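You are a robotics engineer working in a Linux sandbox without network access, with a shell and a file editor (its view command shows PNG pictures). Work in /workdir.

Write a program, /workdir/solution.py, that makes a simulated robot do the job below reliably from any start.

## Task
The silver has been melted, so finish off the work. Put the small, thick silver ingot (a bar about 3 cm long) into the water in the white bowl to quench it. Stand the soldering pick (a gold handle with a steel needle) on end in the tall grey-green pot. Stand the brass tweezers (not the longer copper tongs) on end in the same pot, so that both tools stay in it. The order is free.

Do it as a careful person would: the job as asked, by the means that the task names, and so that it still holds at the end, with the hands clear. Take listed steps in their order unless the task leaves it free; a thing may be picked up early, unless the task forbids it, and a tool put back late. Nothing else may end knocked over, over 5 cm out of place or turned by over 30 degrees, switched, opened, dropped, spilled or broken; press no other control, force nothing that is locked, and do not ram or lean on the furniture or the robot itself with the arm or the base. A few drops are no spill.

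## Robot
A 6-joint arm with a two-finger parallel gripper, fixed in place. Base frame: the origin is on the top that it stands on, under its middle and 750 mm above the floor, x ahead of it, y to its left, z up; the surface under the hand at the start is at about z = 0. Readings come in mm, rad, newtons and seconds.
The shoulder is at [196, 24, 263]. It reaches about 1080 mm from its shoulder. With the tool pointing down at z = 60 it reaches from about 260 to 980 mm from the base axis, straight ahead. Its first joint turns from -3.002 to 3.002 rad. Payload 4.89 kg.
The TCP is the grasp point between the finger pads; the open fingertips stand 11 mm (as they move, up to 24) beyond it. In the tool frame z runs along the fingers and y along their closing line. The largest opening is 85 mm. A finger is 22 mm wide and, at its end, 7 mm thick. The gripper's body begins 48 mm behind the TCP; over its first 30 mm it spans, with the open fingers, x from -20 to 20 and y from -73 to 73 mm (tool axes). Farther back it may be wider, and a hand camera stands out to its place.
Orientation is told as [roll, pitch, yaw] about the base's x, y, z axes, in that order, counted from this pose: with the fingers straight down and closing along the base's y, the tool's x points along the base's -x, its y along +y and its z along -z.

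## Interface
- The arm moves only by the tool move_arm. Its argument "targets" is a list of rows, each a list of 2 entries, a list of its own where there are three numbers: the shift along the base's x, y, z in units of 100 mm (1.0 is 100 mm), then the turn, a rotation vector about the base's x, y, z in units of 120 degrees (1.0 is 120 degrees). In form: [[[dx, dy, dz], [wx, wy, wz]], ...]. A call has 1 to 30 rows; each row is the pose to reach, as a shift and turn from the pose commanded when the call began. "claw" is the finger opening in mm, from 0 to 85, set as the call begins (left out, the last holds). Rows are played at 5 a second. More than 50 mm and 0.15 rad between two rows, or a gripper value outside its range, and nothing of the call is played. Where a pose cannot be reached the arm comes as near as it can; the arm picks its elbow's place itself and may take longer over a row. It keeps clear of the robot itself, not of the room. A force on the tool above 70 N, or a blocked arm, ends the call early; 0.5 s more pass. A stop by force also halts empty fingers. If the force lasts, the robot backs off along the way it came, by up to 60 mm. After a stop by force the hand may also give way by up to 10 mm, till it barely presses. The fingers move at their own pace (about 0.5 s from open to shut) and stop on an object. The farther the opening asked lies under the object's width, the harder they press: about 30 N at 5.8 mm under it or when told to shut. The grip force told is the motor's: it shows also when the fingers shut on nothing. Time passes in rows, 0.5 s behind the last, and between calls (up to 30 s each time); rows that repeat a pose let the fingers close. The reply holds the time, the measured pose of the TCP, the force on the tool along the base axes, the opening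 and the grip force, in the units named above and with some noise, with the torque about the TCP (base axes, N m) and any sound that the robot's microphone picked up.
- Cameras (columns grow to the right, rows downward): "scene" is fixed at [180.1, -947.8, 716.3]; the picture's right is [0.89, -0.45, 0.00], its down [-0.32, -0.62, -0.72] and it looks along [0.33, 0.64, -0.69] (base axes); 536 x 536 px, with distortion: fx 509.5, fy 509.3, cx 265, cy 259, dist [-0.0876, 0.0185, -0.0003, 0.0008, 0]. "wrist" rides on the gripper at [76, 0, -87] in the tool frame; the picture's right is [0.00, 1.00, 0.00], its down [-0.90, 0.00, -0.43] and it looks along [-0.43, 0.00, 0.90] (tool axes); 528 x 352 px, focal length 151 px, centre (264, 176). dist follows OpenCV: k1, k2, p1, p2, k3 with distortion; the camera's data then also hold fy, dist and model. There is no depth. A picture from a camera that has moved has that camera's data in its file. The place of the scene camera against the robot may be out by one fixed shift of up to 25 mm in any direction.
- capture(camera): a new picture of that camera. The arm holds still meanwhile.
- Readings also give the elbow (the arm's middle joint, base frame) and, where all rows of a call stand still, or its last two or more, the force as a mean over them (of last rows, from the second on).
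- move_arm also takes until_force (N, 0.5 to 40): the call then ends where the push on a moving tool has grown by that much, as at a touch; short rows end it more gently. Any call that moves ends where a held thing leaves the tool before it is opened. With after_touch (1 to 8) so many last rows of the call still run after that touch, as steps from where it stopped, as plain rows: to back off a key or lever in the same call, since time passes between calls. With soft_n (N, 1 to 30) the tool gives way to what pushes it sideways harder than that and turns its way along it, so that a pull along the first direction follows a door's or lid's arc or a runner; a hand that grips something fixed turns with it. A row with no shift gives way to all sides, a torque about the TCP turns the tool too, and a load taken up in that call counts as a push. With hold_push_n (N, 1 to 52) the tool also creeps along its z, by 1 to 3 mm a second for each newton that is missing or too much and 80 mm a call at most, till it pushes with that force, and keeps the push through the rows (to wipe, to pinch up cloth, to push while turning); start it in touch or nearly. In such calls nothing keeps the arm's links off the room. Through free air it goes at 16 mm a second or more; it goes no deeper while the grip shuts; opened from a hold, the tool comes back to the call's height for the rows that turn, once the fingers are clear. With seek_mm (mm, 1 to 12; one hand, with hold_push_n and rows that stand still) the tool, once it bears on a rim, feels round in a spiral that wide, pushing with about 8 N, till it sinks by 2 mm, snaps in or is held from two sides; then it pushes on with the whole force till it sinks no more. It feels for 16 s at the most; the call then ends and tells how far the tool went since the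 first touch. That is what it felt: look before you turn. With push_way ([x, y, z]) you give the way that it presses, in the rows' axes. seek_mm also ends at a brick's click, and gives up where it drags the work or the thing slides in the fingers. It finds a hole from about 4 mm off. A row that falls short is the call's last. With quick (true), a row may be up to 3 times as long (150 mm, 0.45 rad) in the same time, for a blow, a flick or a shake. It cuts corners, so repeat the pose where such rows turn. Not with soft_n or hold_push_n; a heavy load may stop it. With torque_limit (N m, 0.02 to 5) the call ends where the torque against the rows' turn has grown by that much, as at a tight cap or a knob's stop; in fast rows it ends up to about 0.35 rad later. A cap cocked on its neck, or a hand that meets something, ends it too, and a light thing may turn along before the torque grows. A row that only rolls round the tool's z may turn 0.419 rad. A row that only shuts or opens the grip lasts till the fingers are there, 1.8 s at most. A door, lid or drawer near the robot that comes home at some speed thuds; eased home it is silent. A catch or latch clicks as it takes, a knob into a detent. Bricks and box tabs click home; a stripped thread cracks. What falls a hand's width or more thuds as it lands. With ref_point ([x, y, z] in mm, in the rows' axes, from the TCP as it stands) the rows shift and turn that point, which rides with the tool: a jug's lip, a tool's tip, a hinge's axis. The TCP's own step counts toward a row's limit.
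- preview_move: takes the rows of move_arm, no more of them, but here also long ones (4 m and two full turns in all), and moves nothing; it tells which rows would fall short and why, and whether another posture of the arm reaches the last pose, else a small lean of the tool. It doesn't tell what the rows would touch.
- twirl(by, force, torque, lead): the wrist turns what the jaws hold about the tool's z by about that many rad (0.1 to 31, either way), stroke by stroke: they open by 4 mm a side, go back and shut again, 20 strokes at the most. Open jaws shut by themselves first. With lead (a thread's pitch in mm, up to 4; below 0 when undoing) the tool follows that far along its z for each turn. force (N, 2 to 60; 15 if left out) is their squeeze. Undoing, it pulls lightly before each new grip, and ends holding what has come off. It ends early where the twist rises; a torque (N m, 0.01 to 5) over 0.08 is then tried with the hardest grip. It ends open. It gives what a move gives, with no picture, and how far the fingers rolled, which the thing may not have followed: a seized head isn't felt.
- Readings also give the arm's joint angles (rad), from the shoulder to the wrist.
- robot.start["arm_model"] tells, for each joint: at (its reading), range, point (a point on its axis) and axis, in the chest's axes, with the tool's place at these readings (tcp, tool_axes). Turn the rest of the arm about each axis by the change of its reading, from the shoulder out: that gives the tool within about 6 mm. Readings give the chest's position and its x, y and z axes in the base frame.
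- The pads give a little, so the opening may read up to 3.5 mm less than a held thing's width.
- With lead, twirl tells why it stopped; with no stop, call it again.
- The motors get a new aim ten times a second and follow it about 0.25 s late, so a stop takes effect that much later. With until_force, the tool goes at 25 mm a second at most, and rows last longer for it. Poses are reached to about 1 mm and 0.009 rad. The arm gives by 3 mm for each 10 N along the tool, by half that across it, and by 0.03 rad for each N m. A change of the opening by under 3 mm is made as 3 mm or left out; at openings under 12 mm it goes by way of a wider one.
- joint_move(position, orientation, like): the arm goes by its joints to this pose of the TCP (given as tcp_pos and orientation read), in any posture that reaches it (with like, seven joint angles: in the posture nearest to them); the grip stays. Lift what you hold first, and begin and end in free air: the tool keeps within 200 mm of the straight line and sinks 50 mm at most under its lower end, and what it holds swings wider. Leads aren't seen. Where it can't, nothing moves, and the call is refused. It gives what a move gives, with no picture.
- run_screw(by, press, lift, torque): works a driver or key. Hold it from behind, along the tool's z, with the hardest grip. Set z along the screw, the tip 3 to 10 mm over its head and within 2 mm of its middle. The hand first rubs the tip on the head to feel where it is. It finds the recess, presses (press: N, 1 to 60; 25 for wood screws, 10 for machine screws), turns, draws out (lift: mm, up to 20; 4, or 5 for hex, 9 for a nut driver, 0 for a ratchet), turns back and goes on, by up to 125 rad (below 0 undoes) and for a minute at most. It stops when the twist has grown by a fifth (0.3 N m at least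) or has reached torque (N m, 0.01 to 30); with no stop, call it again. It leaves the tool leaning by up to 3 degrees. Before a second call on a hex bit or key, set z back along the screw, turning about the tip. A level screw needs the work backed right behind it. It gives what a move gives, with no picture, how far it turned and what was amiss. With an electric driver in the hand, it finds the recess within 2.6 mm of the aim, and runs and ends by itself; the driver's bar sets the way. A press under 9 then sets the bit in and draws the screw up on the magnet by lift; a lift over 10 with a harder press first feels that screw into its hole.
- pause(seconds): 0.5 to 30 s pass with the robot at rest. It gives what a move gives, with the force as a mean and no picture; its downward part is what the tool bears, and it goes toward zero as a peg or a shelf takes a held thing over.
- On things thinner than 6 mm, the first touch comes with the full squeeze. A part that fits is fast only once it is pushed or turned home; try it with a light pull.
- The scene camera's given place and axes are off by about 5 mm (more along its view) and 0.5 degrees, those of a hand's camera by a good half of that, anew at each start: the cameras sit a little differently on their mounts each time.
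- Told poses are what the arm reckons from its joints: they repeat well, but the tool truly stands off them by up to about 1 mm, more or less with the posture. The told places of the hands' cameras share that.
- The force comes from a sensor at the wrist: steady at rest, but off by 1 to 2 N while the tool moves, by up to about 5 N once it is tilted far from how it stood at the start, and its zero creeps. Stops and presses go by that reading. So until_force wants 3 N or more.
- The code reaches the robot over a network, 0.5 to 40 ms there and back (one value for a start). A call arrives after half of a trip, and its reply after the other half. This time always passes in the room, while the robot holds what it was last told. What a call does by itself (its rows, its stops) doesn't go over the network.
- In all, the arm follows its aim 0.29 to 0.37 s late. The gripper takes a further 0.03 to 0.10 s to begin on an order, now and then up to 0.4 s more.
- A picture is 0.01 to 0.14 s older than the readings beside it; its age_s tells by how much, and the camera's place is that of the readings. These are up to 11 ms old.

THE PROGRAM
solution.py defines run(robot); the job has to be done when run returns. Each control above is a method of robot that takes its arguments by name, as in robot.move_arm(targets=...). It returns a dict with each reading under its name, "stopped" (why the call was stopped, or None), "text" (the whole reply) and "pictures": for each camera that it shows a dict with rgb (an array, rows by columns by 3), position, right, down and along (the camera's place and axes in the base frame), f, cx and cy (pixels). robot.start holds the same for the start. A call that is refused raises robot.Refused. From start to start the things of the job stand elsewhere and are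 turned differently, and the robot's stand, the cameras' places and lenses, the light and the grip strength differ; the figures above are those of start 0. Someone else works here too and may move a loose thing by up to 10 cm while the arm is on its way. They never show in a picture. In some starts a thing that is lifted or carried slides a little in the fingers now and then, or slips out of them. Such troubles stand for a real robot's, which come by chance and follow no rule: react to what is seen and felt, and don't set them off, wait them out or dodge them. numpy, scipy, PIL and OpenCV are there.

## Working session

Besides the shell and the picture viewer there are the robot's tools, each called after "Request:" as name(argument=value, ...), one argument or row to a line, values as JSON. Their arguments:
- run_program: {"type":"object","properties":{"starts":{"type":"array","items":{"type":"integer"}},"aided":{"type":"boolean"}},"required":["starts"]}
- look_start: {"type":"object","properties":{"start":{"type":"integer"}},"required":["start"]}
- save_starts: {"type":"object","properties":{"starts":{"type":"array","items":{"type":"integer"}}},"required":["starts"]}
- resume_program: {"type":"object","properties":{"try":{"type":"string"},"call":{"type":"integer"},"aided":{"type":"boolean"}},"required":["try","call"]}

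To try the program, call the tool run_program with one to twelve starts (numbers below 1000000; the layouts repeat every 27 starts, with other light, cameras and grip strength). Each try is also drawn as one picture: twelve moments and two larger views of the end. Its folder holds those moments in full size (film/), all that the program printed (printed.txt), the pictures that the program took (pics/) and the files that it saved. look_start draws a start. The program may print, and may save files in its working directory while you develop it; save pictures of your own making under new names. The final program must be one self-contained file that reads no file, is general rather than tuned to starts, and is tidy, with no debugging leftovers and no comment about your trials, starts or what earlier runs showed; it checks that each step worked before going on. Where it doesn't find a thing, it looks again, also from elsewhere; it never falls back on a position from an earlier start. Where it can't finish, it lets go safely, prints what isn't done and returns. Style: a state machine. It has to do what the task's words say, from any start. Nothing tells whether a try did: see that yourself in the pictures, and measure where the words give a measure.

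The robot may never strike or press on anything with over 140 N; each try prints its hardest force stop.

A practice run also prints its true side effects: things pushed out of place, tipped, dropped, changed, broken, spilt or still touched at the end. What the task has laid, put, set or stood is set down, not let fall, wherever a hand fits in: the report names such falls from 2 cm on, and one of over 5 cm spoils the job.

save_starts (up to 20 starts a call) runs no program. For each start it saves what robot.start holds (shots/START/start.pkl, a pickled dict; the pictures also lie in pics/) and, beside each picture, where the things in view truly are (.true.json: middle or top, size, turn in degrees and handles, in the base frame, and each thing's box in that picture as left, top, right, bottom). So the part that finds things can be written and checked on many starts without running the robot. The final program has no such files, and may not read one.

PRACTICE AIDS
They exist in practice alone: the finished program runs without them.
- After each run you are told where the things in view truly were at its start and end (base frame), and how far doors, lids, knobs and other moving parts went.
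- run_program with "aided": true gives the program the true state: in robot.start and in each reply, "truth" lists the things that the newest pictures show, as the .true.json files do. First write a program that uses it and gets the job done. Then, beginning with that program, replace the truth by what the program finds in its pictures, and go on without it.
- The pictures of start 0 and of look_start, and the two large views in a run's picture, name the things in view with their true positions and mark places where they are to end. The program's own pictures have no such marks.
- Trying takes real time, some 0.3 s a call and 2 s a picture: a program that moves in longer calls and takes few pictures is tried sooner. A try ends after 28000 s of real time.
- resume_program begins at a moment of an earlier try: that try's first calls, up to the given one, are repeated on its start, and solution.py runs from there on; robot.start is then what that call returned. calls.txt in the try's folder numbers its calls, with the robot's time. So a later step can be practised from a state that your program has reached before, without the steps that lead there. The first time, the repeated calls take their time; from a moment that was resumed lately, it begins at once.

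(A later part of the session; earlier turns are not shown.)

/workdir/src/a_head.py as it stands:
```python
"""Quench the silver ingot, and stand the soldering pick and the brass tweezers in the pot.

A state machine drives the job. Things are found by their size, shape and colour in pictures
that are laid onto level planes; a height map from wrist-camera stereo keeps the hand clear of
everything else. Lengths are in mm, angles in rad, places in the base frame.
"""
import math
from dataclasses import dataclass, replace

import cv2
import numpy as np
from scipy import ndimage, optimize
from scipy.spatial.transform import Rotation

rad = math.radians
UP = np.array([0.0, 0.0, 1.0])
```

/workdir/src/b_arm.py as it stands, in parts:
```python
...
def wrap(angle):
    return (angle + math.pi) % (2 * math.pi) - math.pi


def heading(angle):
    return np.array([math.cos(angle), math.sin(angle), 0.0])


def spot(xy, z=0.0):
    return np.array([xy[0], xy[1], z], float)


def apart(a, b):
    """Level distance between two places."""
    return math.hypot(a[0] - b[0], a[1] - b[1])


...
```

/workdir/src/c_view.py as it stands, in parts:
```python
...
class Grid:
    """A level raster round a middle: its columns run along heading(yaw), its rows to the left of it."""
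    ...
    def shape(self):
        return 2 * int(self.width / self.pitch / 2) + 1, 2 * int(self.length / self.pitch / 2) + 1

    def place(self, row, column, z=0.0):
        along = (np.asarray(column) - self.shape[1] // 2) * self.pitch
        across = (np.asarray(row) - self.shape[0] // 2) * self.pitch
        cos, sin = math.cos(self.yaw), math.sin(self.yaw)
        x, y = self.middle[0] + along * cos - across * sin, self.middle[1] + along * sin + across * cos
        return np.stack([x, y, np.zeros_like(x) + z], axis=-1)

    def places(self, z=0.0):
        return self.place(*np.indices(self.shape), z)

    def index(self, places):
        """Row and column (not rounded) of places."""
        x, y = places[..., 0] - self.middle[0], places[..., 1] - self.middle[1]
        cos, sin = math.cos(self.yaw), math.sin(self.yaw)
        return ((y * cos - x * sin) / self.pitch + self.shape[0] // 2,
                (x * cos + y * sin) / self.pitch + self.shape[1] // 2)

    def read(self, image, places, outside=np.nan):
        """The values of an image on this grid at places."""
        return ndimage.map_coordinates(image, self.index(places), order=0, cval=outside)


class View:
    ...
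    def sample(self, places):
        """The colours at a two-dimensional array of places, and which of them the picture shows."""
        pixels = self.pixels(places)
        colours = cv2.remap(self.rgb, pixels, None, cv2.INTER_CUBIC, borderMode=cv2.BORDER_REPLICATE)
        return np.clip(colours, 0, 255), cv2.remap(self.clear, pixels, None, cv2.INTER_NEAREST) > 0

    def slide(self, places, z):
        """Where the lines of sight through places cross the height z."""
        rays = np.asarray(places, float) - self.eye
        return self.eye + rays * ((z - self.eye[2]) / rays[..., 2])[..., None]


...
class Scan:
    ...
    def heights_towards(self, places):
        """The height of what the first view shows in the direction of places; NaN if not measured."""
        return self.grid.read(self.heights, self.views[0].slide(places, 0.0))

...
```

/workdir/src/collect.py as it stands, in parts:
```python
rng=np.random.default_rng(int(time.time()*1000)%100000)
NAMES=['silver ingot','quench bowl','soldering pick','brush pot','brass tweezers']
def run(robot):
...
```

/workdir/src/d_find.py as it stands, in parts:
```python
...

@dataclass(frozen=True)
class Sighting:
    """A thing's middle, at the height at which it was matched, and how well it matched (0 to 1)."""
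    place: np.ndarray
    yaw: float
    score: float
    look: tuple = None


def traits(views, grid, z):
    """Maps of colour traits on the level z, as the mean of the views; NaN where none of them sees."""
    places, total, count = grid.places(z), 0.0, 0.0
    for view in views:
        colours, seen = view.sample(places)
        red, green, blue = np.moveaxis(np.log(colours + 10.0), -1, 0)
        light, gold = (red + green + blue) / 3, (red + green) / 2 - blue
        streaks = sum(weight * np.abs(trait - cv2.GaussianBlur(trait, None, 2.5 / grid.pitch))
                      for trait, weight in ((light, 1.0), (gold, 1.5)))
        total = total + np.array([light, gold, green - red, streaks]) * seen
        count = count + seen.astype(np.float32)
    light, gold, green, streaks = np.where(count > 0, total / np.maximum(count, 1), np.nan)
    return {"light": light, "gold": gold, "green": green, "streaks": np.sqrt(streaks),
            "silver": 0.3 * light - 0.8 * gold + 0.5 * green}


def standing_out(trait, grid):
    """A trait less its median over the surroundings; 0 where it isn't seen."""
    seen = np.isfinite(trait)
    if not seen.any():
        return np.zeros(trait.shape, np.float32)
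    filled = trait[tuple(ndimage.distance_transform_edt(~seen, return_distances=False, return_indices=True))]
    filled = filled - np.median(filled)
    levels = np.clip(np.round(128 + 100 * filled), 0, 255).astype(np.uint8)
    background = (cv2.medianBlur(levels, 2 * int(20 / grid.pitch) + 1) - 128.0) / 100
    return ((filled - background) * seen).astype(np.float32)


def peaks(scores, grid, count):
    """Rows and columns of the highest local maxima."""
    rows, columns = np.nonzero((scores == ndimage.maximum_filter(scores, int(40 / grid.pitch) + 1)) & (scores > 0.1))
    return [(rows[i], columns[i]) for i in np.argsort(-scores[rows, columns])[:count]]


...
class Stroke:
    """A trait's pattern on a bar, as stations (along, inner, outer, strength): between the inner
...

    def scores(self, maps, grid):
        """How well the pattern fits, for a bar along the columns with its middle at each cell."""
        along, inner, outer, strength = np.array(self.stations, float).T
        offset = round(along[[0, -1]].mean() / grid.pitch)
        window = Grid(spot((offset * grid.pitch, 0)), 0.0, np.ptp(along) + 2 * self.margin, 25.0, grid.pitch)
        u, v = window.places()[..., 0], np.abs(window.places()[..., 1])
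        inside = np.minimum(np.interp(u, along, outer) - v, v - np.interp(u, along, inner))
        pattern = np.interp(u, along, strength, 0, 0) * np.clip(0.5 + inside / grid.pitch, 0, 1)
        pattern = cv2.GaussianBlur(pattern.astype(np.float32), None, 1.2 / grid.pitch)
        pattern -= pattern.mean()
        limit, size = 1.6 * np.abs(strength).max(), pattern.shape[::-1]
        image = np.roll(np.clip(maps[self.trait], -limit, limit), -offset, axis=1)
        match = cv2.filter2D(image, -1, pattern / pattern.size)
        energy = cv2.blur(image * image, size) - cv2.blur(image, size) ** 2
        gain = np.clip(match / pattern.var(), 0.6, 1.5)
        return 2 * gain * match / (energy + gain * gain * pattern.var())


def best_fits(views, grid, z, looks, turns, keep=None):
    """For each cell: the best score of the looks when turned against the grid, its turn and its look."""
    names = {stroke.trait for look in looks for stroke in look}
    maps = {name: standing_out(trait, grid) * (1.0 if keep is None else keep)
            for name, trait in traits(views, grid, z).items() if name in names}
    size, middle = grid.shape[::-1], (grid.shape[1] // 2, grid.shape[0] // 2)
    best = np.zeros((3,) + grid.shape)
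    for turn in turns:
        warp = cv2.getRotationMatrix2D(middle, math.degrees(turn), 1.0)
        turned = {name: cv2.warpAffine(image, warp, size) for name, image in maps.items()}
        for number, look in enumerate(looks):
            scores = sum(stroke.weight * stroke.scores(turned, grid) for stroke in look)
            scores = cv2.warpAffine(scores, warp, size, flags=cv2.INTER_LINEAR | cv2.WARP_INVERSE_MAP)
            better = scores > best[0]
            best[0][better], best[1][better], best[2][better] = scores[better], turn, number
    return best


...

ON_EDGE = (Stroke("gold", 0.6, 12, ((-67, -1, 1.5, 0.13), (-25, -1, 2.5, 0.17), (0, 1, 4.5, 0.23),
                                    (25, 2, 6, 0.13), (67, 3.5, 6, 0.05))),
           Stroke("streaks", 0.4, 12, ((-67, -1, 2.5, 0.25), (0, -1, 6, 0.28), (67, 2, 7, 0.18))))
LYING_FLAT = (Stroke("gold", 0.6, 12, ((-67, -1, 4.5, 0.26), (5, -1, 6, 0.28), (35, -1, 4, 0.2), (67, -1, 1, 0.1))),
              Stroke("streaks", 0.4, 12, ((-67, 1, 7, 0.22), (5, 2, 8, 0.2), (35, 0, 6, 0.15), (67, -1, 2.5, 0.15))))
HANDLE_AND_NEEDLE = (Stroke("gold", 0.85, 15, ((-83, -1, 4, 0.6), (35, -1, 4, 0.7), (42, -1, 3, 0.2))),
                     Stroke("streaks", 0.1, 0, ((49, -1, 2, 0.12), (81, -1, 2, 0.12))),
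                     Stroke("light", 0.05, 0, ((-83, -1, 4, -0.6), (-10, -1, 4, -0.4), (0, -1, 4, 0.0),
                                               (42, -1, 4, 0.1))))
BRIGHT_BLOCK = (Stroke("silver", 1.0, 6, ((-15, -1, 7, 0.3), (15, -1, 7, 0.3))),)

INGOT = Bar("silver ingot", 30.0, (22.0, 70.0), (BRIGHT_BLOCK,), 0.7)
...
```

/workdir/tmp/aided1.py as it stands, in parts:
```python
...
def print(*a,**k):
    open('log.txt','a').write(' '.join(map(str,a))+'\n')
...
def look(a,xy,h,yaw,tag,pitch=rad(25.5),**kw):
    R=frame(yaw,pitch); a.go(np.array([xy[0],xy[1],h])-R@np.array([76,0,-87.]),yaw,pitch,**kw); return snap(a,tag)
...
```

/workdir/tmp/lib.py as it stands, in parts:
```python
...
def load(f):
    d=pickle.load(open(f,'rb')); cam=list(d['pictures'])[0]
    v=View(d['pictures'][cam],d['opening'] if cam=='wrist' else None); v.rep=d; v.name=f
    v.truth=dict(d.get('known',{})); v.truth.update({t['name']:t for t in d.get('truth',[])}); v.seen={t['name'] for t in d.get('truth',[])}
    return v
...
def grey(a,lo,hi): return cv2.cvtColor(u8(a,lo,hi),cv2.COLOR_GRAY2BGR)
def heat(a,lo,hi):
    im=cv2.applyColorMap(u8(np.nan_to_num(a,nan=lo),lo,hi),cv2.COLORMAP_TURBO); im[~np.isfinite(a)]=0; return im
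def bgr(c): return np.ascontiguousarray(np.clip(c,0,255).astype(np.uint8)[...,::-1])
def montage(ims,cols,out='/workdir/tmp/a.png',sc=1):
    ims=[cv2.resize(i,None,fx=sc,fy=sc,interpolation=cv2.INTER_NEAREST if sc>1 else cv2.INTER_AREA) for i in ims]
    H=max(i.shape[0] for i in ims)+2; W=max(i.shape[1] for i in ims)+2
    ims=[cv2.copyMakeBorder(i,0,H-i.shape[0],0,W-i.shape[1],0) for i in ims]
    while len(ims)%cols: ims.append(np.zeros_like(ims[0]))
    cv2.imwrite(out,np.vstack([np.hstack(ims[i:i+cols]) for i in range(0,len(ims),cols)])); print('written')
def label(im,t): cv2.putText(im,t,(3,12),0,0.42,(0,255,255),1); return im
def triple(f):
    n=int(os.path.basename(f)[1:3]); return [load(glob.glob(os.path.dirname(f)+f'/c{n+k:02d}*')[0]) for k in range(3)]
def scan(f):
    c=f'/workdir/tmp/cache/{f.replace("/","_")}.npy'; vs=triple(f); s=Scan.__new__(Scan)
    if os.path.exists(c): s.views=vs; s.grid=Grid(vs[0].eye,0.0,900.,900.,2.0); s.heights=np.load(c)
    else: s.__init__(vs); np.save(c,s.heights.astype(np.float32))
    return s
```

```bash
cd /workdir; cat > tmp/t8.py <<'EOF'
exec(open('/workdir/tmp/lib.py').read())
import warnings; warnings.simplefilter('ignore')
R={}
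for f in sorted(glob.glob('runs/00[78]*/*pre_[pt]*')+glob.glob('runs/00[78]*/*s[tk]0*')+glob.glob('runs/00[78]*/*high0*')):
    vs=triple(f) if f.endswith('0.pkl') else [load(f)]; v=vs[0]
    for M in (PICK,TWEEZERS):
        if M.name not in v.seen or ('pre_' in f and M.name.split()[1] not in f): continue
        T=v.truth[M.name]; c=np.array(T['centre'])
        if c[2]>13 or apart(c,v.eye)>220: continue
        g=Grid(c-20*heading(rad(T['yaw'])),rad(T['yaw']),110,44,1.0); m=traits(vs,g,5)
        if np.isfinite(m['gold'][15:30]).mean()<.8: continue
        out=[]
        for a in (m['gold'],-m['green'],m['gold']+0.25*m['light'],m['gold']+0.15*m['light']):
            a=ndimage.uniform_filter(np.nan_to_num(a-np.nanmedian(a)),(3,5))[14:31].max(0); out+=[np.percentile(a,50),np.percentile(a,80)]
        R.setdefault((M.name,M is TWEEZERS and T['tilt']>45),[]).append(out)
for k,a in R.items(): print(k,len(a)); print(np.percentile(a,[0,3,50,97,100],axis=0).round(2))
EOF
python tmp/t8.py
```

```text
('soldering pick', False) 110
[[0.23 0.46 0.09 0.15 0.18 0.33 0.19 0.38]
 [0.37 0.52 0.11 0.19 0.31 0.42 0.34 0.46]
 [0.83 0.98 0.28 0.36 0.61 0.8  0.7  0.86]
 [1.11 1.27 0.57 0.73 0.93 1.06 1.   1.14]
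 [1.18 1.33 0.77 0.85 1.   1.15 1.08 1.23]]
('brass tweezers', False) 81
[[ 0.07  0.12  0.05  0.07 -0.01  0.01  0.01  0.03]
 [ 0.1   0.13  0.05  0.07  0.    0.01  0.02  0.05]
 [ 0.17  0.24  0.11  0.14  0.04  0.06  0.08  0.11]
 [ 0.32  0.48  0.21  0.26  0.1   0.25  0.17  0.35]
 [ 0.42  0.55  0.23  0.3   0.12  0.39  0.24  0.46]]
('brass tweezers', True) 22
[[ 0.12  0.13  0.05  0.06 -0.    0.04  0.07  0.11]
 [ 0.13  0.15  0.05  0.07  0.02  0.07  0.08  0.11]
 [ 0.27  0.32  0.13  0.15  0.15  0.17  0.19  0.23]
 [ 0.36  0.47  0.19  0.24  0.19  0.36  0.26  0.38]
 [ 0.37  0.55  0.2   0.24  0.2   0.53  0.26  0.54]]
```

```bash
cd /workdir; python - <<'EOF'
s=open('src/d_find.py').read()
old=s[s.index("@dataclass(frozen=True)\nclass Bar:"):s.index("ON_EDGE = ")]
new='''@dataclass(frozen=True)
class Bar:
    """A thing to be picked up. Its yaw points to the pick's needle or the tweezers' tips."""
    name: str
    length: float
    levels: tuple           # heights at which to search, the likeliest first
    looks: tuple
    lustre: tuple           # the range of its gold lustre
    least_score: float

    @property
    def step(self):
        return 10.0 / max(self.length, 50.0)

    def outline(self, sighting):
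        return sighting.place + np.outer(np.linspace(-0.35, 0.25, 9) * self.length, heading(sighting.yaw))

    def candidates(self, views, middle, radius, z, scan=None):
        size = 2 * radius + self.length + 30
        grid = Grid(middle, 0.0, size, size, 2.0)
        keep = None if scan is None else ~(np.abs(scan.heights_towards(grid.places(z)) - z) > 35)
        scores, turns, _ = best_fits(views, grid, z, self.looks, np.arange(0, 2 * math.pi, self.step), keep)
        return [Sighting(grid.place(*cell, z), turns[cell], scores[cell]) for cell in peaks(scores, grid, radius)]

    def refine(self, views, rough):
        """The best fit near a rough sighting, with the bar either way round."""
        slack, z = 0.3 * self.length, rough.place[2]
        grid = Grid(rough.place, rough.yaw, self.length + 2 * slack + 40, 70.0, 0.7)
        turns = np.linspace(-1.0, 1.0, 11) * self.step
        scores, turns, looks = best_fits(views, grid, z, self.looks, np.r_[turns, turns + math.pi])
        across, along = np.abs(np.indices(grid.shape) - np.array(grid.shape)[:, None, None] // 2) * grid.pitch
        cell = np.unravel_index(np.argmax(scores * (across <= 10) * (along <= slack)), grid.shape)
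        found = Sighting(grid.place(*cell, z), wrap(rough.yaw + turns[cell]), scores[cell], self.looks[int(looks[cell])])
        return found if self.lustre[0] <= self.lustre_of(views, found) <= self.lustre[1] else replace(found, score=0.0)

    def lustre_of(self, views, sighting):
        """How much more golden than its ground the bar is; shadows don't count as gold."""
        grid = Grid(sighting.place - 0.15 * self.length * heading(sighting.yaw), sighting.yaw,
                    0.65 * self.length, 44.0, 1.0)
        lustre = standing_out(traits(views, grid, sighting.place[2])["lustre"], grid)
        ridge = ndimage.uniform_filter(lustre, (3, 5))[16:29].max(axis=0)
        return np.median(ridge[ridge != 0]) if ridge.any() else 0.0


@dataclass(frozen=True)
class Vessel:
    """A round vessel, known by its rim. Each cue (trait, radius, other radius, scale) says that all
    the way round the trait is stronger at the one radius than at the other."""
    name: str
    radius: float
    height: float
    cues: tuple
    least_score: float

    @property
    def levels(self):
        return (self.height,)

    def outline(self, sighting):
        return sighting.place + (self.radius - 2) * np.array([heading(rad(turn)) for turn in range(0, 360, 15)])

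    def scores(self, views, middle, radius, pitch):
        size = 2 * (radius + self.radius + 15)
        grid = Grid(middle, 0.0, size, size, pitch)
        maps = {name: cv2.GaussianBlur(trait, None, 1.0 / pitch)
                for name, trait in traits(views, grid, self.height).items()}
        total, seen = 0.0, 0.0
        for turn in range(0, 360, 10):
            way = heading(rad(turn))[1::-1] / pitch
            for trait, one, other, scale in self.cues:
                first, second = (np.roll(maps[trait], np.round(-way * r).astype(int), (0, 1)) for r in (one, other))
                total = total + np.nan_to_num((first - second) / (np.abs(first - second) + scale))
                seen = seen + np.isfinite(first - second)
        return grid, total / np.maximum(seen, 0.7 * 36 * len(self.cues))

    def candidates(self, views, middle, radius, z, scan=None):
        grid, scores = self.scores(views, middle, radius, 2.0)
        return [Sighting(grid.place(*cell, z), 0.0, scores[cell]) for cell in peaks(scores, grid, radius)]

    def refine(self, views, rough):
        grid, scores = self.scores(views, rough.place, 8.0, 0.5)
        cells = peaks(scores, grid, 8.0)
        return Sighting(grid.place(*cells[0], self.height), 0.0, scores[cells[0]]) if cells else replace(rough, score=0.0)


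def sightings(thing, views, middle, radius, z, scan=None):
    """Fits of a thing round a place, the best first. A scan's heights weed out look-alikes."""
    found = []
    for rough in thing.candidates(views, middle, radius, z, scan):
        heights = np.array([]) if scan is None else scan.heights_towards(thing.outline(rough))
        if np.isfinite(heights).sum() >= 3:
            height = np.nanmedian(heights)
            if abs(height - z) > 22:
                continue
            if thing is INGOT:
                rough = replace(rough, place=views[0].slide(rough.place, max(height, 12.0)))
        found.append(thing.refine(views, rough))
    return sorted(found, key=lambda sighting: -sighting.score)


'''
s=s.replace(old,new)
old=s[s.index("def peaks("):s.index("@dataclass(frozen=True)\nclass Stroke")]
s=s.replace(old,'''def peaks(scores, grid, radius):
    """Rows and columns of the highest local maxima within a radius of the grid's middle."""
    scores = scores * (np.linalg.norm(grid.places()[..., :2] - grid.middle[:2], axis=-1) <= radius)
    rows, columns = np.nonzero((scores == ndimage.maximum_filter(scores, int(40 / grid.pitch) + 1)) & (scores > 0.1))
    return [(rows[i], columns[i]) for i in np.argsort(-scores[rows, columns])[:5]]


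''')
s=s.replace('"silver": 0.3 * light','"lustre": gold + 0.25 * light, "silver": 0.3 * light')
s=s[:s.index("INGOT = ")]+'''INGOT = Bar("silver ingot", 30.0, (22.0, 70.0), (BRIGHT_BLOCK,), (-9.0, 9.0), 0.6)
TWEEZERS = Bar("brass tweezers", 134.0, (5.0, 35.0, 75.0), (ON_EDGE, LYING_FLAT), (-0.03, 0.25), 0.45)
PICK = Bar("soldering pick", 166.0, (4.0, 35.0, 75.0), (HANDLE_AND_NEEDLE,), (0.23, 9.0), 0.5)
POT = Vessel("grey-green pot", 29.0, 85.0, (("light", 27, 21, 0.3), ("green", 17, 36, 0.08), ("green", 26, 34, 0.05)), 0.4)
BOWL = Vessel("white bowl", 52.0, 46.0, (("light", 49, 55, 0.15), ("light", 48, 35, 0.2), ("green", 44, 58, 0.04)), 0.4)
'''
open('src/d_find.py','w').write(s)
EOF
cat > tmp/ev.py <<'EOF'
exec(open('/workdir/tmp/lib.py').read())
from multiprocessing import Pool
cv2.setNumThreads(1)
M={'i':INGOT,'p':PICK,'t':TWEEZERS,'o':POT,'b':BOWL}[sys.argv[1]]; R=float(sys.argv[2]); N={'o':'brush pot','b':'quench bowl'}.get(sys.argv[1],M.name); V=isinstance(M,Vessel)
def one(f):
    sc=scan(f) if f.endswith('0.pkl') and 'ipre' not in f else None
    vs=sc.views if sc else [load(f)]; v=vs[0]
    if N not in v.truth: return
    T=v.truth[N]; c=np.array(T['centre']); z=c[2]+6 if M is INGOT else M.levels[0]
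    due=N in v.seen and c[2]<(30 if M is INGOT else 50 if V else 14) and not (R>200 and sc and apart(c,v.eye)>R-50)
    if not due and not (R>200 and sc): return
    if due: due=np.mean([x.sample(M.outline(Sighting(spot(c,z),rad(T['yaw']),0))[None])[1] for x in vs],axis=(0,1)).clip(0,.34).mean()>(.2 if V else .31)
    t0=time.time()
    if R==0: C=[M.refine(vs,Sighting(spot(c,z)+[2,2,0],rad(T['yaw'])+.02,0))]
    else: C=sightings(M,vs,spot(v.eye) if R>200 and sc else c,R,M.levels[0],sc)
    dt=time.time()-t0
    d=heading(rad(T['yaw'])); n=np.cross(UP,d); hit=None; false=[]; tol=50 if 'scene' in f else 12
    for s in C:
        e=s.place-c; da=math.degrees(wrap(s.yaw-rad(T['yaw'])))*(not V); da2=(da+90)%180-90
        if abs(e@n)<tol and abs(e@d)<(tol if M is INGOT or V else 60) and abs(da2)<20:
            hit=hit or (s.score,e@d,e@n,da if M is not INGOT else da2,s.place[2]-z)
        else: false.append(s)
    fs=f'{false[0].score:.2f}@{false[0].place[0]:.0f},{false[0].place[1]:.0f},{false[0].place[2]:.0f}' if false else '-'
    return f,hit,false[0].score if false else 0,fs,dt,T,due
with Pool(2) as p: res=[r for r in p.map(one,sys.argv[3:]) if r]
H=np.array([r[1] for r in res if r[1] and r[6]]); F=np.array([r[2] for r in res]); k=0
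for f,hit,fsc,fs,dt,T,due in res:
    if (due and (not hit or hit[0]<max(fsc+0.05,M.least_score) or ('scene' not in f and (abs(hit[1])>12 or abs(hit[2])>8 or abs(hit[3])>6)))) or (not due and fsc>M.least_score and not(hit and hit[0]>fsc)):
        k+=1
        if k<=int(os.environ.get('N',14)): print(f[5:-4].replace('_wrist',''),'due' if due else 'off',hit and ' '.join(f'{x:.2f}' for x in hit),fs,T['centre'],T['tilt'])
print(N,len(res),'n; listed',k,'due',sum(r[6] for r in res),'hits',len(H),'score pct',np.percentile(H[:,0],[0,10,50,100]).round(2),'false pct',np.percentile(F,[50,90,100]).round(2),'med',np.median(H[:,1:5],0).round(1),'mad',np.median(abs(H[:,1:5]-np.median(H[:,1:5],0)),0).round(1),'t',np.mean([r[4] for r in res]).round(2))
EOF
export OMP_NUM_THREADS=1 OPENBLAS_NUM_THREADS=1
S=$(ls runs/00[78]*/*0.pkl | grep -v ipre); for k in o b i; do python tmp/ev.py $k 300 $S; done
```

```text
007_start17/c04_si0 off None 0.44@523,-347,85 [325.0, -388.0, 43.0] 0
007_start18/c04_si0 off None 0.42@297,-410,85 [324.0, -352.0, 43.0] 0
007_start18/c16_sp0 off None 0.42@585,-348,85 [324.0, -352.0, 43.0] 0
008_start23/c18_sp0 off None 0.56@801,-420,85 [445.0, -524.0, 43.0] 1
008_start25/c06_si0 off None 0.51@310,-410,85 [389.0, -349.0, 43.0] 0
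008_start25/c18_sp0 off None 0.42@573,-318,85 [389.0, -349.0, 43.0] 0
008_start30/c21_high0 due 0.43 0.29 0.22 0.00 0.00 0.45@243,-208,85 [436.0, -355.0, 43.0] 0
brush pot 125 n; listed 7 due 95 hits 95 score pct [0.43 0.67 0.75 0.81] false pct [0.34 0.44 0.56] med [0.4 0.1 0.  0. ] mad [2.2 1.7 0.  0. ] t 0.29
008_start28/c06_si0 due 0.65 2.15 -8.39 0.00 0.00 0.30@473,-456,46 [653.0, -627.0, 23.0] 0
008_start28/c21_high0 due 0.69 2.10 -10.23 0.00 0.00 0.23@149,-524,46 [653.0, -627.0, 23.0] 0
008_start29/c11_st0 due None 0.65@455,-484,46 [467.0, -482.0, 23.0] 0
quench bowl 125 n; listed 3 due 86 hits 85 score pct [0.47 0.63 0.71 0.77] false pct [0.25 0.33 0.65] med [-0.6 -0.6  0.   0. ] mad [2.5 2.3 0.  0. ] t 0.44
007_start17/c09_st0 off None 0.64@295,-596,12 [430.0, -640.0, 26.0] 0
007_start18/c09_st0 off None 0.72@105,-358,22 [480.0, -640.0, 26.0] 0
007_start20/c29_st0 due 0.66 2.49 4.28 -2.74 0.00 0.74@272,-459,12 [412.0, -452.0, 6.0] 0
007_start20/c35_sp0 due 0.79 -1.57 3.79 -2.74 0.00 0.81@558,-150,12 [412.0, -452.0, 6.0] 0
008_start21/c11_st0 off None 0.70@9,-494,22 [480.0, -640.0, 26.0] 0
008_start21/c18_sp0 due 0.89 -5.00 -1.90 2.29 -10.00 0.85@908,-622,22 [480.0, -640.0, 26.0] 0
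008_start22/c06_si0 due 0.86 1.28 -0.80 -0.18 0.93 0.87@576,-370,22 [480.0, -640.0, 26.0] 0
008_start22/c11_st0 due 0.73 -1.40 -0.21 2.29 3.82 0.70@155,-327,22 [480.0, -640.0, 26.0] 0
008_start22/c27_si0 due 0.76 4.06 0.44 -1.44 -0.67 0.83@128,-318,22 [323.0, -468.0, 8.0] 88
008_start22/c32_st0 due None 0.71@215,-354,16 [323.0, -468.0, 8.0] 88
008_start22/c37_sp0 due None 0.73@571,-369,22 [323.0, -468.0, 8.0] 88
008_start23/c11_st0 off 0.62 2.04 -8.10 -7.06 -10.00 0.68@3,-501,22 [480.0, -640.0, 26.0] 0
008_start23/c24_sk0 due None 0.72@464,-681,22 [318.0, -616.0, 6.0] 0
008_start23/c32_st0 due None 0.69@215,-346,12 [318.0, -616.0, 6.0] 0
silver ingot 125 n; listed 28 due 112 hits 102 score pct [0.66 0.82 0.89 0.94] false pct [0.73 0.79 0.87] med [-1.3 -0.3  1.2 -1. ] mad [1.6 1.9 1.1 1.3] t 0.63
```

```bash
cd /workdir; python - <<'EOF'
s=open('src/d_find.py').read()
old=s[s.index("        heights = np.array([]) if scan"):s.index("        found.append(thing.refine")]
s=s.replace(old,'''        if scan is not None:
            heights = scan.heights_towards(thing.outline(rough))
            if np.mean(np.abs(heights - z) < 22) < 0.35:
                continue
            if thing is INGOT:
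                rough = replace(rough, place=views[0].slide(rough.place, max(np.nanmedian(heights), 12.0)))
''').replace("0.05)), 0.4)","0.05)), 0.55)").replace("0.04)), 0.4)","0.04)), 0.45)")
open('src/d_find.py','w').write(s)
EOF
cat > tmp/t9.py <<'EOF'
exec(open('/workdir/tmp/lib.py').read())
from multiprocessing import Pool
cv2.setNumThreads(1)
def one(f):
    sc=scan(f); vs=sc.views; v=vs[0]; T=v.truth['silver ingot']; c=np.array(T['centre']); out=[]; hit=False
    def crop(s,tag):
        g=Grid(s.place,s.yaw,70,50,0.7); col,m=v.sample(g.places(s.place[2])); M=traits(vs,g,s.place[2])
        return label(np.vstack([bgr(col*m[...,None]),grey(standing_out(M['silver'],g),-.2,.5),heat(sc.heights_towards(g.places(s.place[2])),-10,60)]),f'{tag}{s.score:.2f} z{s.place[2]:.0f}')
    for s in sightings(INGOT,vs,spot(v.eye),300,22,sc):
        t=apart(s.place,c)<14; hit|=t
        if t and s.score<.8: out.append((1,s.score,crop(s,'T')))
        if not t and s.score>.66: out.append((0,s.score,crop(s,'F')))
    if not hit and apart(c,v.eye)<220 and v.sample((c+[0,0,6])[None,None])[1].all(): out.append((2,0,crop(Sighting(c+[0,0,6],rad(T['yaw']),0),'M')))
    return out
with Pool(2) as p: R=sum(p.map(one,[f for f in sorted(glob.glob('runs/00[78]*/*0.pkl')) if 'ipre' not in f]),[])
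R.sort(key=lambda r:(r[0],-r[1])); print([sum(r[0]==k for r in R) for k in range(3)])
montage([r[2] for r in R if r[0]==0][:30]+[r[2] for r in R if r[0]>0][:30],15)
EOF
python tmp/t9.py
```

```text
[146, 8, 12]
written
```

View /workdir/tmp/a.png

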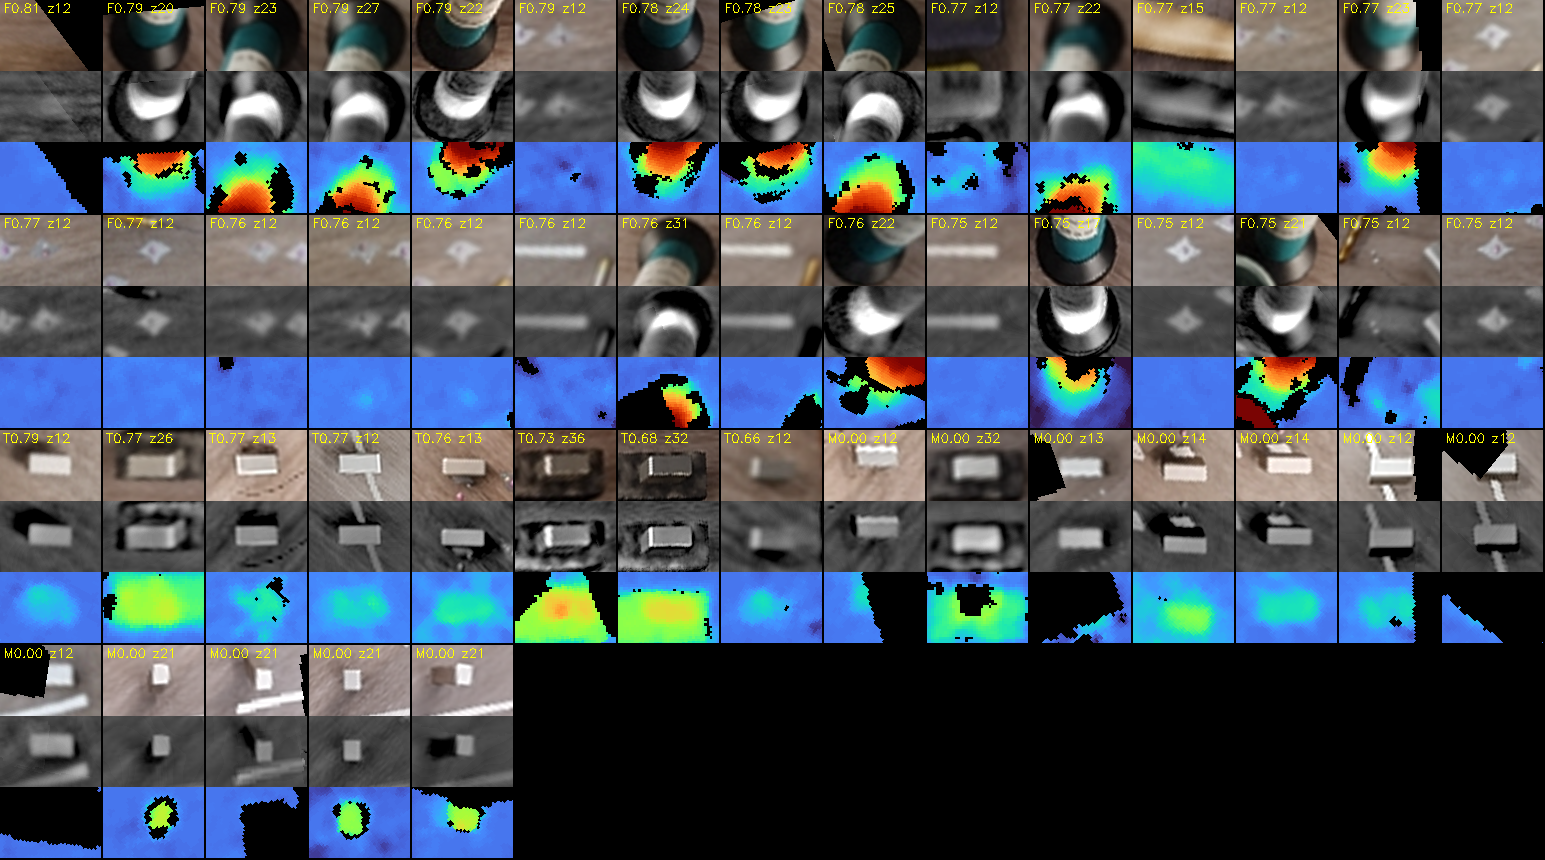

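```bash
cd /workdir; python - <<'EOF'
s=open('src/d_find.py').read()
old=s[s.index("def sightings("):s.index("ON_EDGE = ")]
s=s.replace(old,'''def sightings(thing, views, middle, radius, z, scan=None):
    """Fits of a thing round a place, the best first. A scan's heights weed out look-alikes."""
    roughs = thing.candidates(views, middle, radius, z, scan)
    if scan is not None:
        roughs = [rough for rough in roughs if np.mean(np.abs(scan.heights_towards(thing.outline(rough)) - z) < 22) > 0.35]
        if thing is INGOT:
            roughs = list(filter(None, (on_its_top(rough, scan) for rough in roughs)))
    return sorted((thing.refine(views, rough) for rough in roughs[:4]), key=lambda sighting: -sighting.score)


def on_its_top(rough, scan):
    """A small thing's sighting moved to the measured height of its top; None if it is no bump."""
    ring = np.array([heading(rough.yaw) * math.cos(turn) * 27 + heading(rough.yaw + rad(90)) * math.sin(turn) * 20
                     for turn in np.arange(24) * rad(15)])
    top, around = (scan.heights_towards(rough.place + ring * scale) for scale in (0.2, 1.0))
    top, around = top[np.isfinite(top)], around[np.isfinite(around)]
    if min(len(top), len(around)) < 8 or np.median(top) - np.percentile(around, 65) < 3.5:
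        return None
    return replace(rough, place=scan.views[0].slide(rough.place, max(np.median(top), 12.0)))


''')
s=s.replace("int(40 / grid.pitch) + 1)) & (scores > 0.1))","int(28 / grid.pitch) + 1)) & (scores > 0.1))").replace("[:5]]","[:40]]")
s=s.replace('''BRIGHT_BLOCK = (Stroke("silver", 1.0, 6, ((-15, -1, 7, 0.3), (15, -1, 7, 0.3))),)
''','''LYING_BLOCK = (Stroke("silver", 1.0, 6, ((-15, -1, 7, 0.3), (15, -1, 7, 0.3))),)
STANDING_BLOCK = (Stroke("silver", 0.85, 8, ((-7, -1, 6.5, 0.3), (7, -1, 6.5, 0.3))),)
''').replace("(BRIGHT_BLOCK,)","(LYING_BLOCK, STANDING_BLOCK)")
open('src/d_find.py','w').write(s)
EOF
python tmp/t9.py
```

```text
[73, 15, 8]
written
```

View /workdir/tmp/a.png

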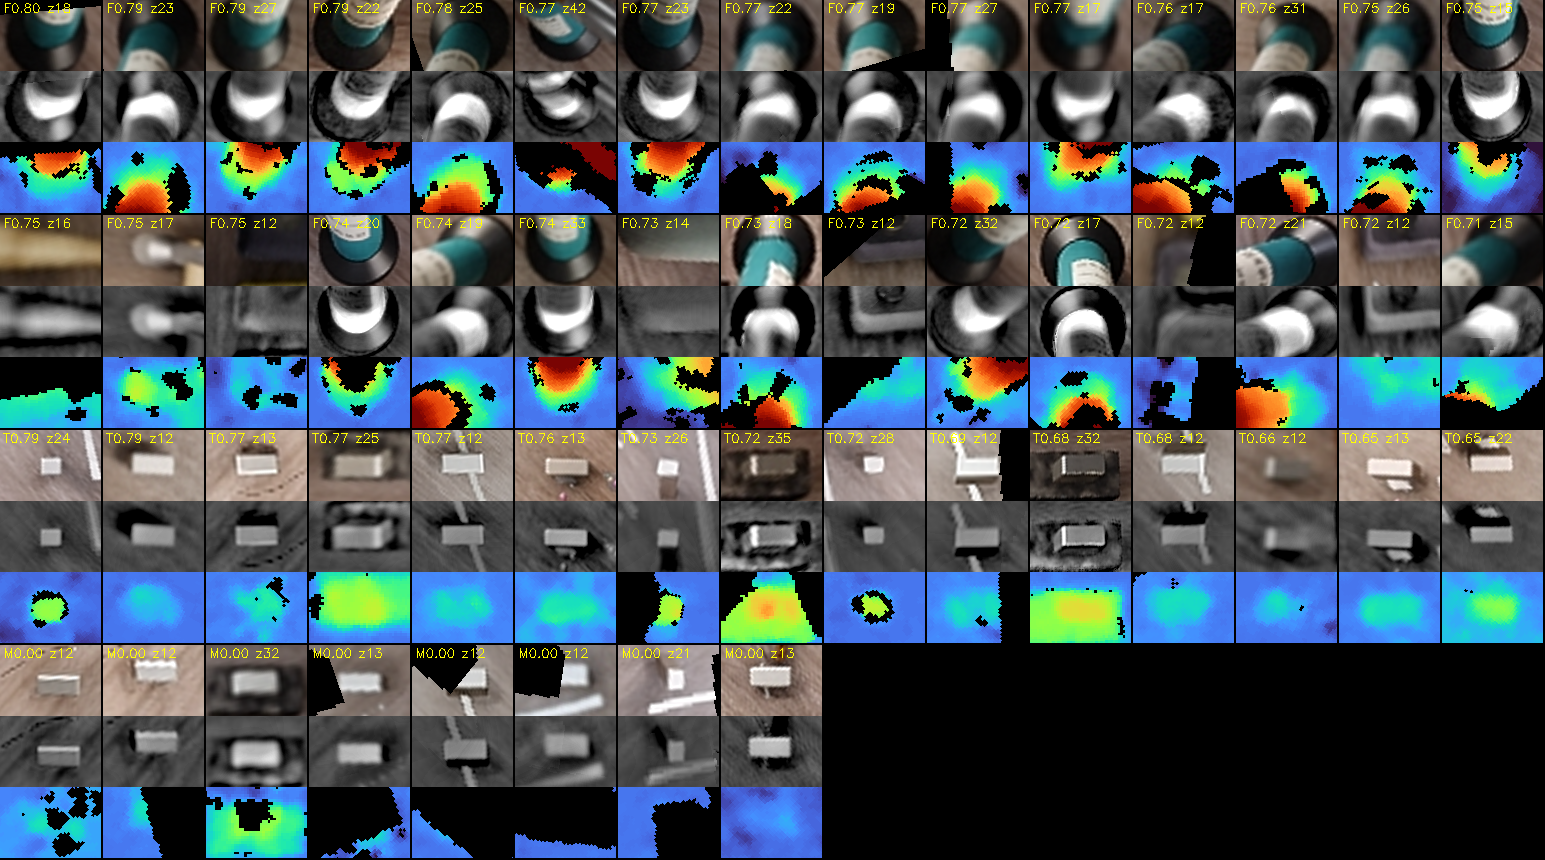

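```bash
cd /workdir; python - <<'EOF'
s=open('src/d_find.py').read()
old=s[s.index("        return found if self.lustre[0]"):s.index("@dataclass(frozen=True)\nclass Vessel")]
s=s.replace(old,'''        return found if self.has_tints(views, found) else replace(found, score=0.0)

    def has_tints(self, views, sighting):
        grid = Grid(sighting.place - 0.15 * self.length * heading(sighting.yaw), sighting.yaw,
                    0.65 * self.length, 60.0, 1.0)
        maps = traits(views, grid, sighting.place[2])
        for trait, low, high in self.tints:
            ridge = ndimage.uniform_filter(standing_out(maps[trait], grid), (3, 5))[25:36].max(axis=0)
            if not ridge.any() or not low <= np.median(ridge[ridge != 0]) <= high:
                return False
        return True


''')
s=s.replace("    lustre: tuple           # the range of its gold lustre","    tints: tuple            # (trait, least, most): how far it stands out from its ground")
s=s.replace("(-9.0, 9.0), 0.6)",'(("green", -0.05, 0.3), ("light", 0.0, 9.0)), 0.6)').replace("(-0.03, 0.25), 0.45)",'(("lustre", -0.03, 0.25),), 0.45)').replace("(0.23, 9.0), 0.5)",'(("lustre", 0.23, 9.0),), 0.5)')
open('src/d_find.py','w').write(s)
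EOF
python tmp/t9.py; export OMP_NUM_THREADS=1 OPENBLAS_NUM_THREADS=1
S=$(ls runs/00[78]*/*0.pkl | grep -v ipre); for k in p t; do N=25 python tmp/ev.py $k 300 $S; done
```

```text
[35, 15, 8]
written
007_start17/c16_sp0 off None 0.50@801,-448,4 [273.0, -516.0, 4.0] 0
007_start18/c16_sp0 off None 0.52@857,-443,4 [323.0, -516.0, 4.0] 0
007_start20/c35_sp0 due 0.67 -43.19 3.27 -177.70 0.00 0.00@700,-352,4 [413.0, -526.0, 4.0] 0
008_start21/c18_sp0 off None 0.53@850,-444,4 [323.0, -516.0, 4.0] 0
008_start22/c00_high0 due None 0.00@264,-499,4 [323.0, -516.0, 4.0] 0
008_start22/c21_high0 due 0.55 -42.75 0.51 -177.57 0.00 0.44@345,-547,4 [344.0, -618.0, 4.0] 0
008_start22/c24_sk0 due 0.60 -42.06 1.04 -178.95 0.00 0.00@461,-380,4 [344.0, -618.0, 4.0] 0
008_start24/c00_high0 due None 0.00@224,-701,4 [323.0, -516.0, 4.0] 0
008_start24/c18_sp0 off None 0.50@856,-443,4 [323.0, -516.0, 4.0] 0
008_start24/c27_si0 due None 0.00@375,-589,4 [628.0, -498.0, 9.0] 4
008_start24/c37_sp0 due 0.00 7.08 -2.65 2.75 0.00 0.00@692,-347,4 [628.0, -498.0, 9.0] 4
008_start25/c00_high0 due None 0.00@289,-524,4 [323.0, -516.0, 4.0] 0
008_start25/c27_si0 due 0.00 3.76 1.99 -1.84 0.00 0.00@750,-468,4 [366.0, -580.0, 4.0] 63
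008_start28/c38_sp0 due None 0.00@518,-623,4 [329.0, -447.0, 5.0] 23
soldering pick 125 n; listed 14 due 99 hits 94 score pct [0.   0.68 0.79 0.89] false pct [0.   0.   0.65] med [-1.3  0.  -0.2  0. ] mad [2.3 1.5 0.3 0. ] t 6.81
Still running in the background as job /tmp/bash_jobs.1000/ea3db13e6f74 (pid 3325).
```

View /workdir/tmp/a.png

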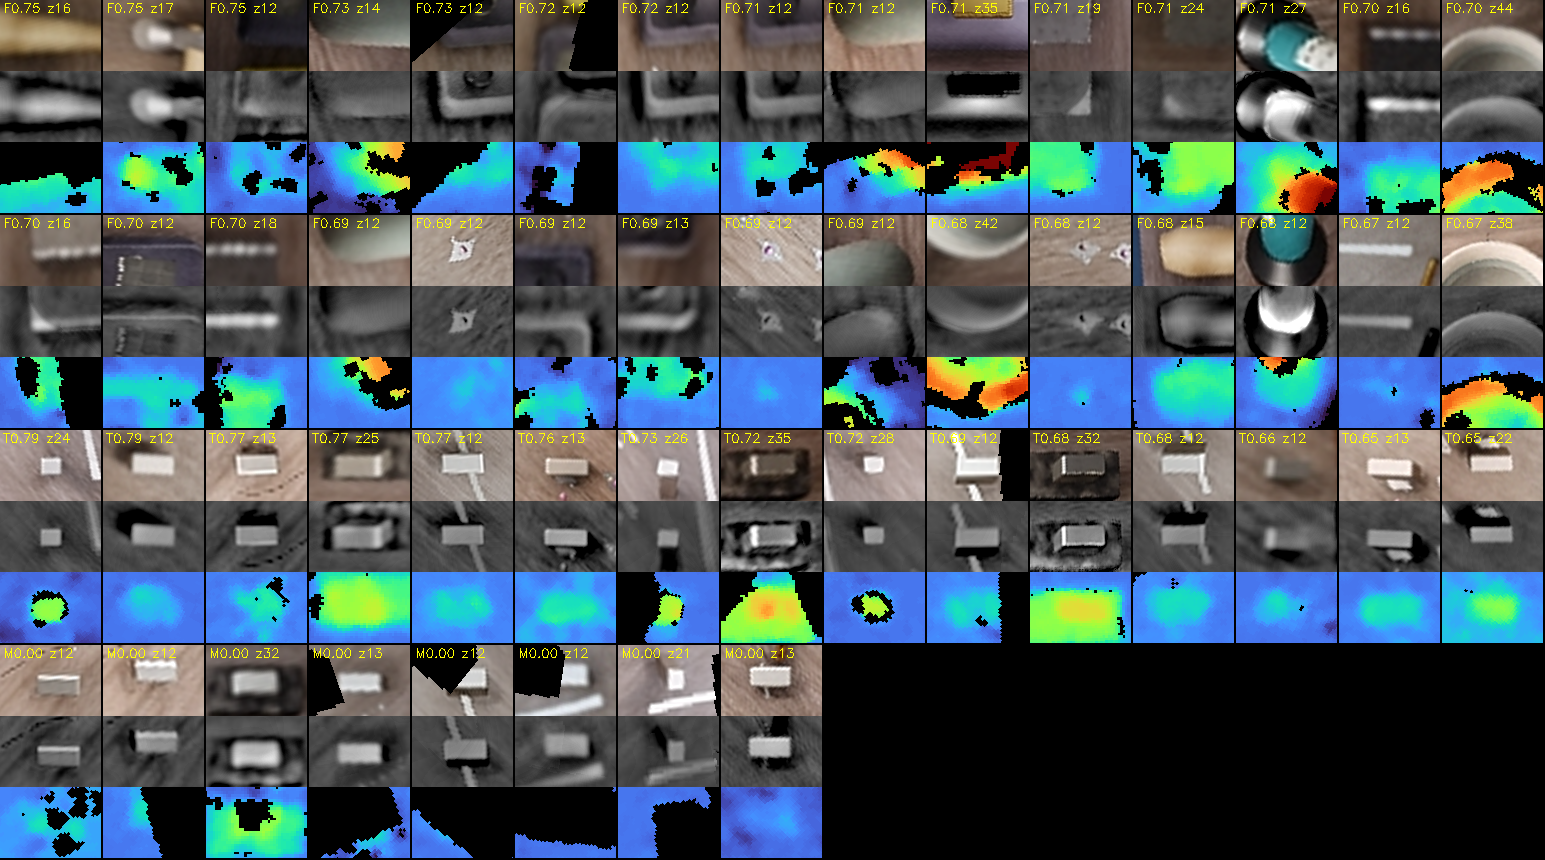

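```bash
cd /workdir; kill -- -$(cat /tmp/bash_jobs.1000/ea3db13e6f74/pid); cat > tmp/t10.py <<'EOF'
exec(open('/workdir/tmp/lib.py').read())
for f in ['runs/008_start22/c00_wrist_high0.pkl','runs/008_start24/c00_wrist_high0.pkl','runs/008_start25/c00_wrist_high0.pkl']:
    sc=scan(f); r=PICK.candidates(sc.views,spot(sc.views[0].eye),300,4,sc)[0]; print(r.place.round(),r.score.round(2),sc.heights_towards(PICK.outline(r)).round())
EOF
python tmp/t10.py
python - <<'EOF'
s=open('/workdir/src/d_find.py').read()
old=s[s.index("    def scores(self, maps, grid):"):s.index("def best_fits")]
s=s.replace(old,'''    @functools.cache
    def pattern(self, pitch):
        """The pattern as an image of mean 0, and the columns from the bar's middle to the image's."""
        along, inner, outer, strength = np.array(self.stations, float).T
        offset = round(along[[0, -1]].mean() / pitch)
        window = Grid(spot((offset * pitch, 0)), 0.0, np.ptp(along) + 2 * self.margin, 25.0, pitch)
        u, v = window.places()[..., 0], np.abs(window.places()[..., 1])
        inside = np.minimum(np.interp(u, along, outer) - v, v - np.interp(u, along, inner))
        image = np.interp(u, along, strength, 0, 0) * np.clip(0.5 + inside / pitch, 0, 1)
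        image = cv2.GaussianBlur(image.astype(np.float32), None, 1.2 / pitch)
        return image - image.mean(), offset

    def scores(self, maps, grid):
        """How well the pattern fits, for a bar along the columns with its middle at each cell."""
        pattern, offset = self.pattern(grid.pitch)
        limit, size = 1.6 * max(abs(station[3]) for station in self.stations), pattern.shape[::-1]
        image = np.roll(np.clip(maps[self.trait], -limit, limit), -offset, axis=1)
        match = cv2.filter2D(image, -1, pattern / pattern.size)
        energy = cv2.blur(image * image, size) - cv2.blur(image, size) ** 2
        gain = np.clip(match / pattern.var(), 0.6, 1.5)
        return 2 * gain * match / (energy + gain * gain * pattern.var())


''')
s=s.replace("return 10.0 / max(self.length, 50.0)","return rad(6 if self.length > 100 else 15)")
s=s.replace("np.linspace(-1.0, 1.0, 11) * self.step","np.linspace(-0.7, 0.7, 13) * self.step")
s=s.replace('''        return sighting.place + np.outer(np.linspace(-0.35, 0.25, 9) * self.length, heading(sighting.yaw))
''','''        along, across = heading(sighting.yaw) * self.length, heading(sighting.yaw + rad(90)) * min(12, self.length / 6)
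        return np.array([sighting.place + u * along + v * across for u in np.linspace(-0.35, 0.25, 7) for v in (-1, 0, 1)])
''')
s=s.replace("        scores, turns, _ = best_fits(views, grid, z, self.looks, np.arange(0, 2 * math.pi, self.step), keep)","        looks = [look[:1] for look in self.looks]\n        scores, turns, _ = best_fits(views, grid, z, looks, np.arange(0, 2 * math.pi, self.step), keep)")
s=s.replace("standing_out(trait, grid) * (1.0 if keep is None else keep)","standing_out(trait, grid) * (1 if keep is None else keep)").replace("best = np.zeros((3,) + grid.shape)","best = np.zeros((3,) + grid.shape, np.float32)")
s=s.replace("def peaks(scores, grid, radius):","def peaks(scores, grid, radius):")
open('/workdir/src/d_find.py','w').write(s)
s=open('/workdir/src/a_head.py').read()
s=s.replace("import math","import functools\nimport math"); open('/workdir/src/a_head.py','w').write(s)
EOF
export OMP_NUM_THREADS=1 OPENBLAS_NUM_THREADS=1
S=$(ls runs/00[78]*/*0.pkl | grep -v ipre); N=30 timeout 560 python tmp/ev.py t 300 $S
```

```text
[ 166. -460.    4.] 0.72 [32. 32. 32. 32. 31. 32. 33. 33. 34.]
[ 354. -547.    4.] 0.69 [nan nan nan nan nan nan nan nan  5.]
[ 323. -517.    4.] 0.81 [nan nan nan -5. nan nan nan nan nan]
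007_start17/c04_si0 off None 0.47@631,-466,5 [229.0, -510.0, 5.0] 0
007_start17/c16_sp0 off None 0.45@786,-703,5 [229.0, -510.0, 5.0] 0
007_start17/c22_high0 due 0.61 -5.15 -5.32 -2.10 0.00 0.57@132,-400,5 [232.0, -507.0, 5.0] 90
007_start17/c38_sp0 due 0.57 41.82 -0.24 3.20 0.00 0.46@549,-529,5 [232.0, -507.0, 5.0] 90
007_start18/c04_si0 due None 0.36@199,-537,5 [279.0, -510.0, 5.0] 0
007_start20/c00_high0 due None 0.66@130,-405,5 [229.0, -510.0, 5.0] 0
007_start20/c26_si0 due 0.64 -30.15 0.74 179.00 0.00 0.24@435,-688,5 [263.0, -388.0, 5.0] 90
007_start20/c29_st0 due 0.71 0.90 0.54 -0.30 0.00 0.68@128,-613,5 [263.0, -388.0, 5.0] 90
007_start20/c35_sp0 off None 0.50@644,-351,5 [263.0, -388.0, 5.0] 90
008_start21/c00_high0 due None 0.47@447,-294,5 [279.0, -510.0, 5.0] 0
008_start21/c11_st0 due None 0.63@181,-605,5 [279.0, -510.0, 5.0] 0
008_start21/c18_sp0 off None 0.53@824,-394,5 [279.0, -510.0, 5.0] 0
008_start21/c21_high0 due None 0.45@170,-608,5 [405.0, -620.0, 10.0] 86
008_start21/c24_sk0 due None 0.56@173,-463,5 [405.0, -620.0, 10.0] 86
008_start21/c32_st0 due None 0.51@170,-592,5 [405.0, -620.0, 10.0] 86
008_start21/c37_sp0 due None 0.48@444,-295,5 [405.0, -620.0, 10.0] 86
008_start22/c18_sp0 off None 0.52@921,-590,5 [279.0, -510.0, 5.0] 0
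008_start23/c03_high0 due 0.70 1.16 2.27 -1.90 0.00 0.70@172,-612,5 [279.0, -510.0, 5.0] 0
008_start23/c18_sp0 off None 0.48@681,-295,5 [279.0, -510.0, 5.0] 0
008_start23/c27_si0 due 0.74 -6.74 3.53 -179.20 0.00 0.00@392,-374,5 [393.0, -443.0, 5.0] 90
008_start24/c00_high0 due None 0.48@426,-296,5 [279.0, -510.0, 5.0] 0
008_start24/c06_si0 due None 0.41@530,-483,5 [279.0, -510.0, 5.0] 0
008_start24/c11_st0 due 0.73 1.62 1.87 -1.50 0.00 0.70@179,-609,5 [279.0, -510.0, 5.0] 0
008_start24/c18_sp0 off None 0.54@820,-418,5 [279.0, -510.0, 5.0] 0
008_start24/c24_sk0 off None 0.58@811,-547,5 [398.0, -599.0, 5.0] 0
008_start24/c37_sp0 off None 0.56@782,-549,5 [398.0, -599.0, 5.0] 0
008_start25/c00_high0 due 0.71 -12.32 1.74 -0.10 0.00 0.42@416,-293,5 [279.0, -510.0, 5.0] 0
008_start25/c18_sp0 off None 0.62@913,-622,5 [279.0, -510.0, 5.0] 0
008_start25/c21_high0 due None 0.48@418,-376,5 [386.0, -580.0, 12.0] 9
008_start25/c24_sk0 due None 0.43@381,-382,5 [386.0, -580.0, 12.0] 9
brass tweezers 125 n; listed 58 due 98 hits 71 score pct [0.48 0.6  0.74 0.84] false pct [0.47 0.66 0.75] med [-1.7  0.8 -0.8  0. ] mad [2.6 1.4 0.7 0. ] t 4.23
```

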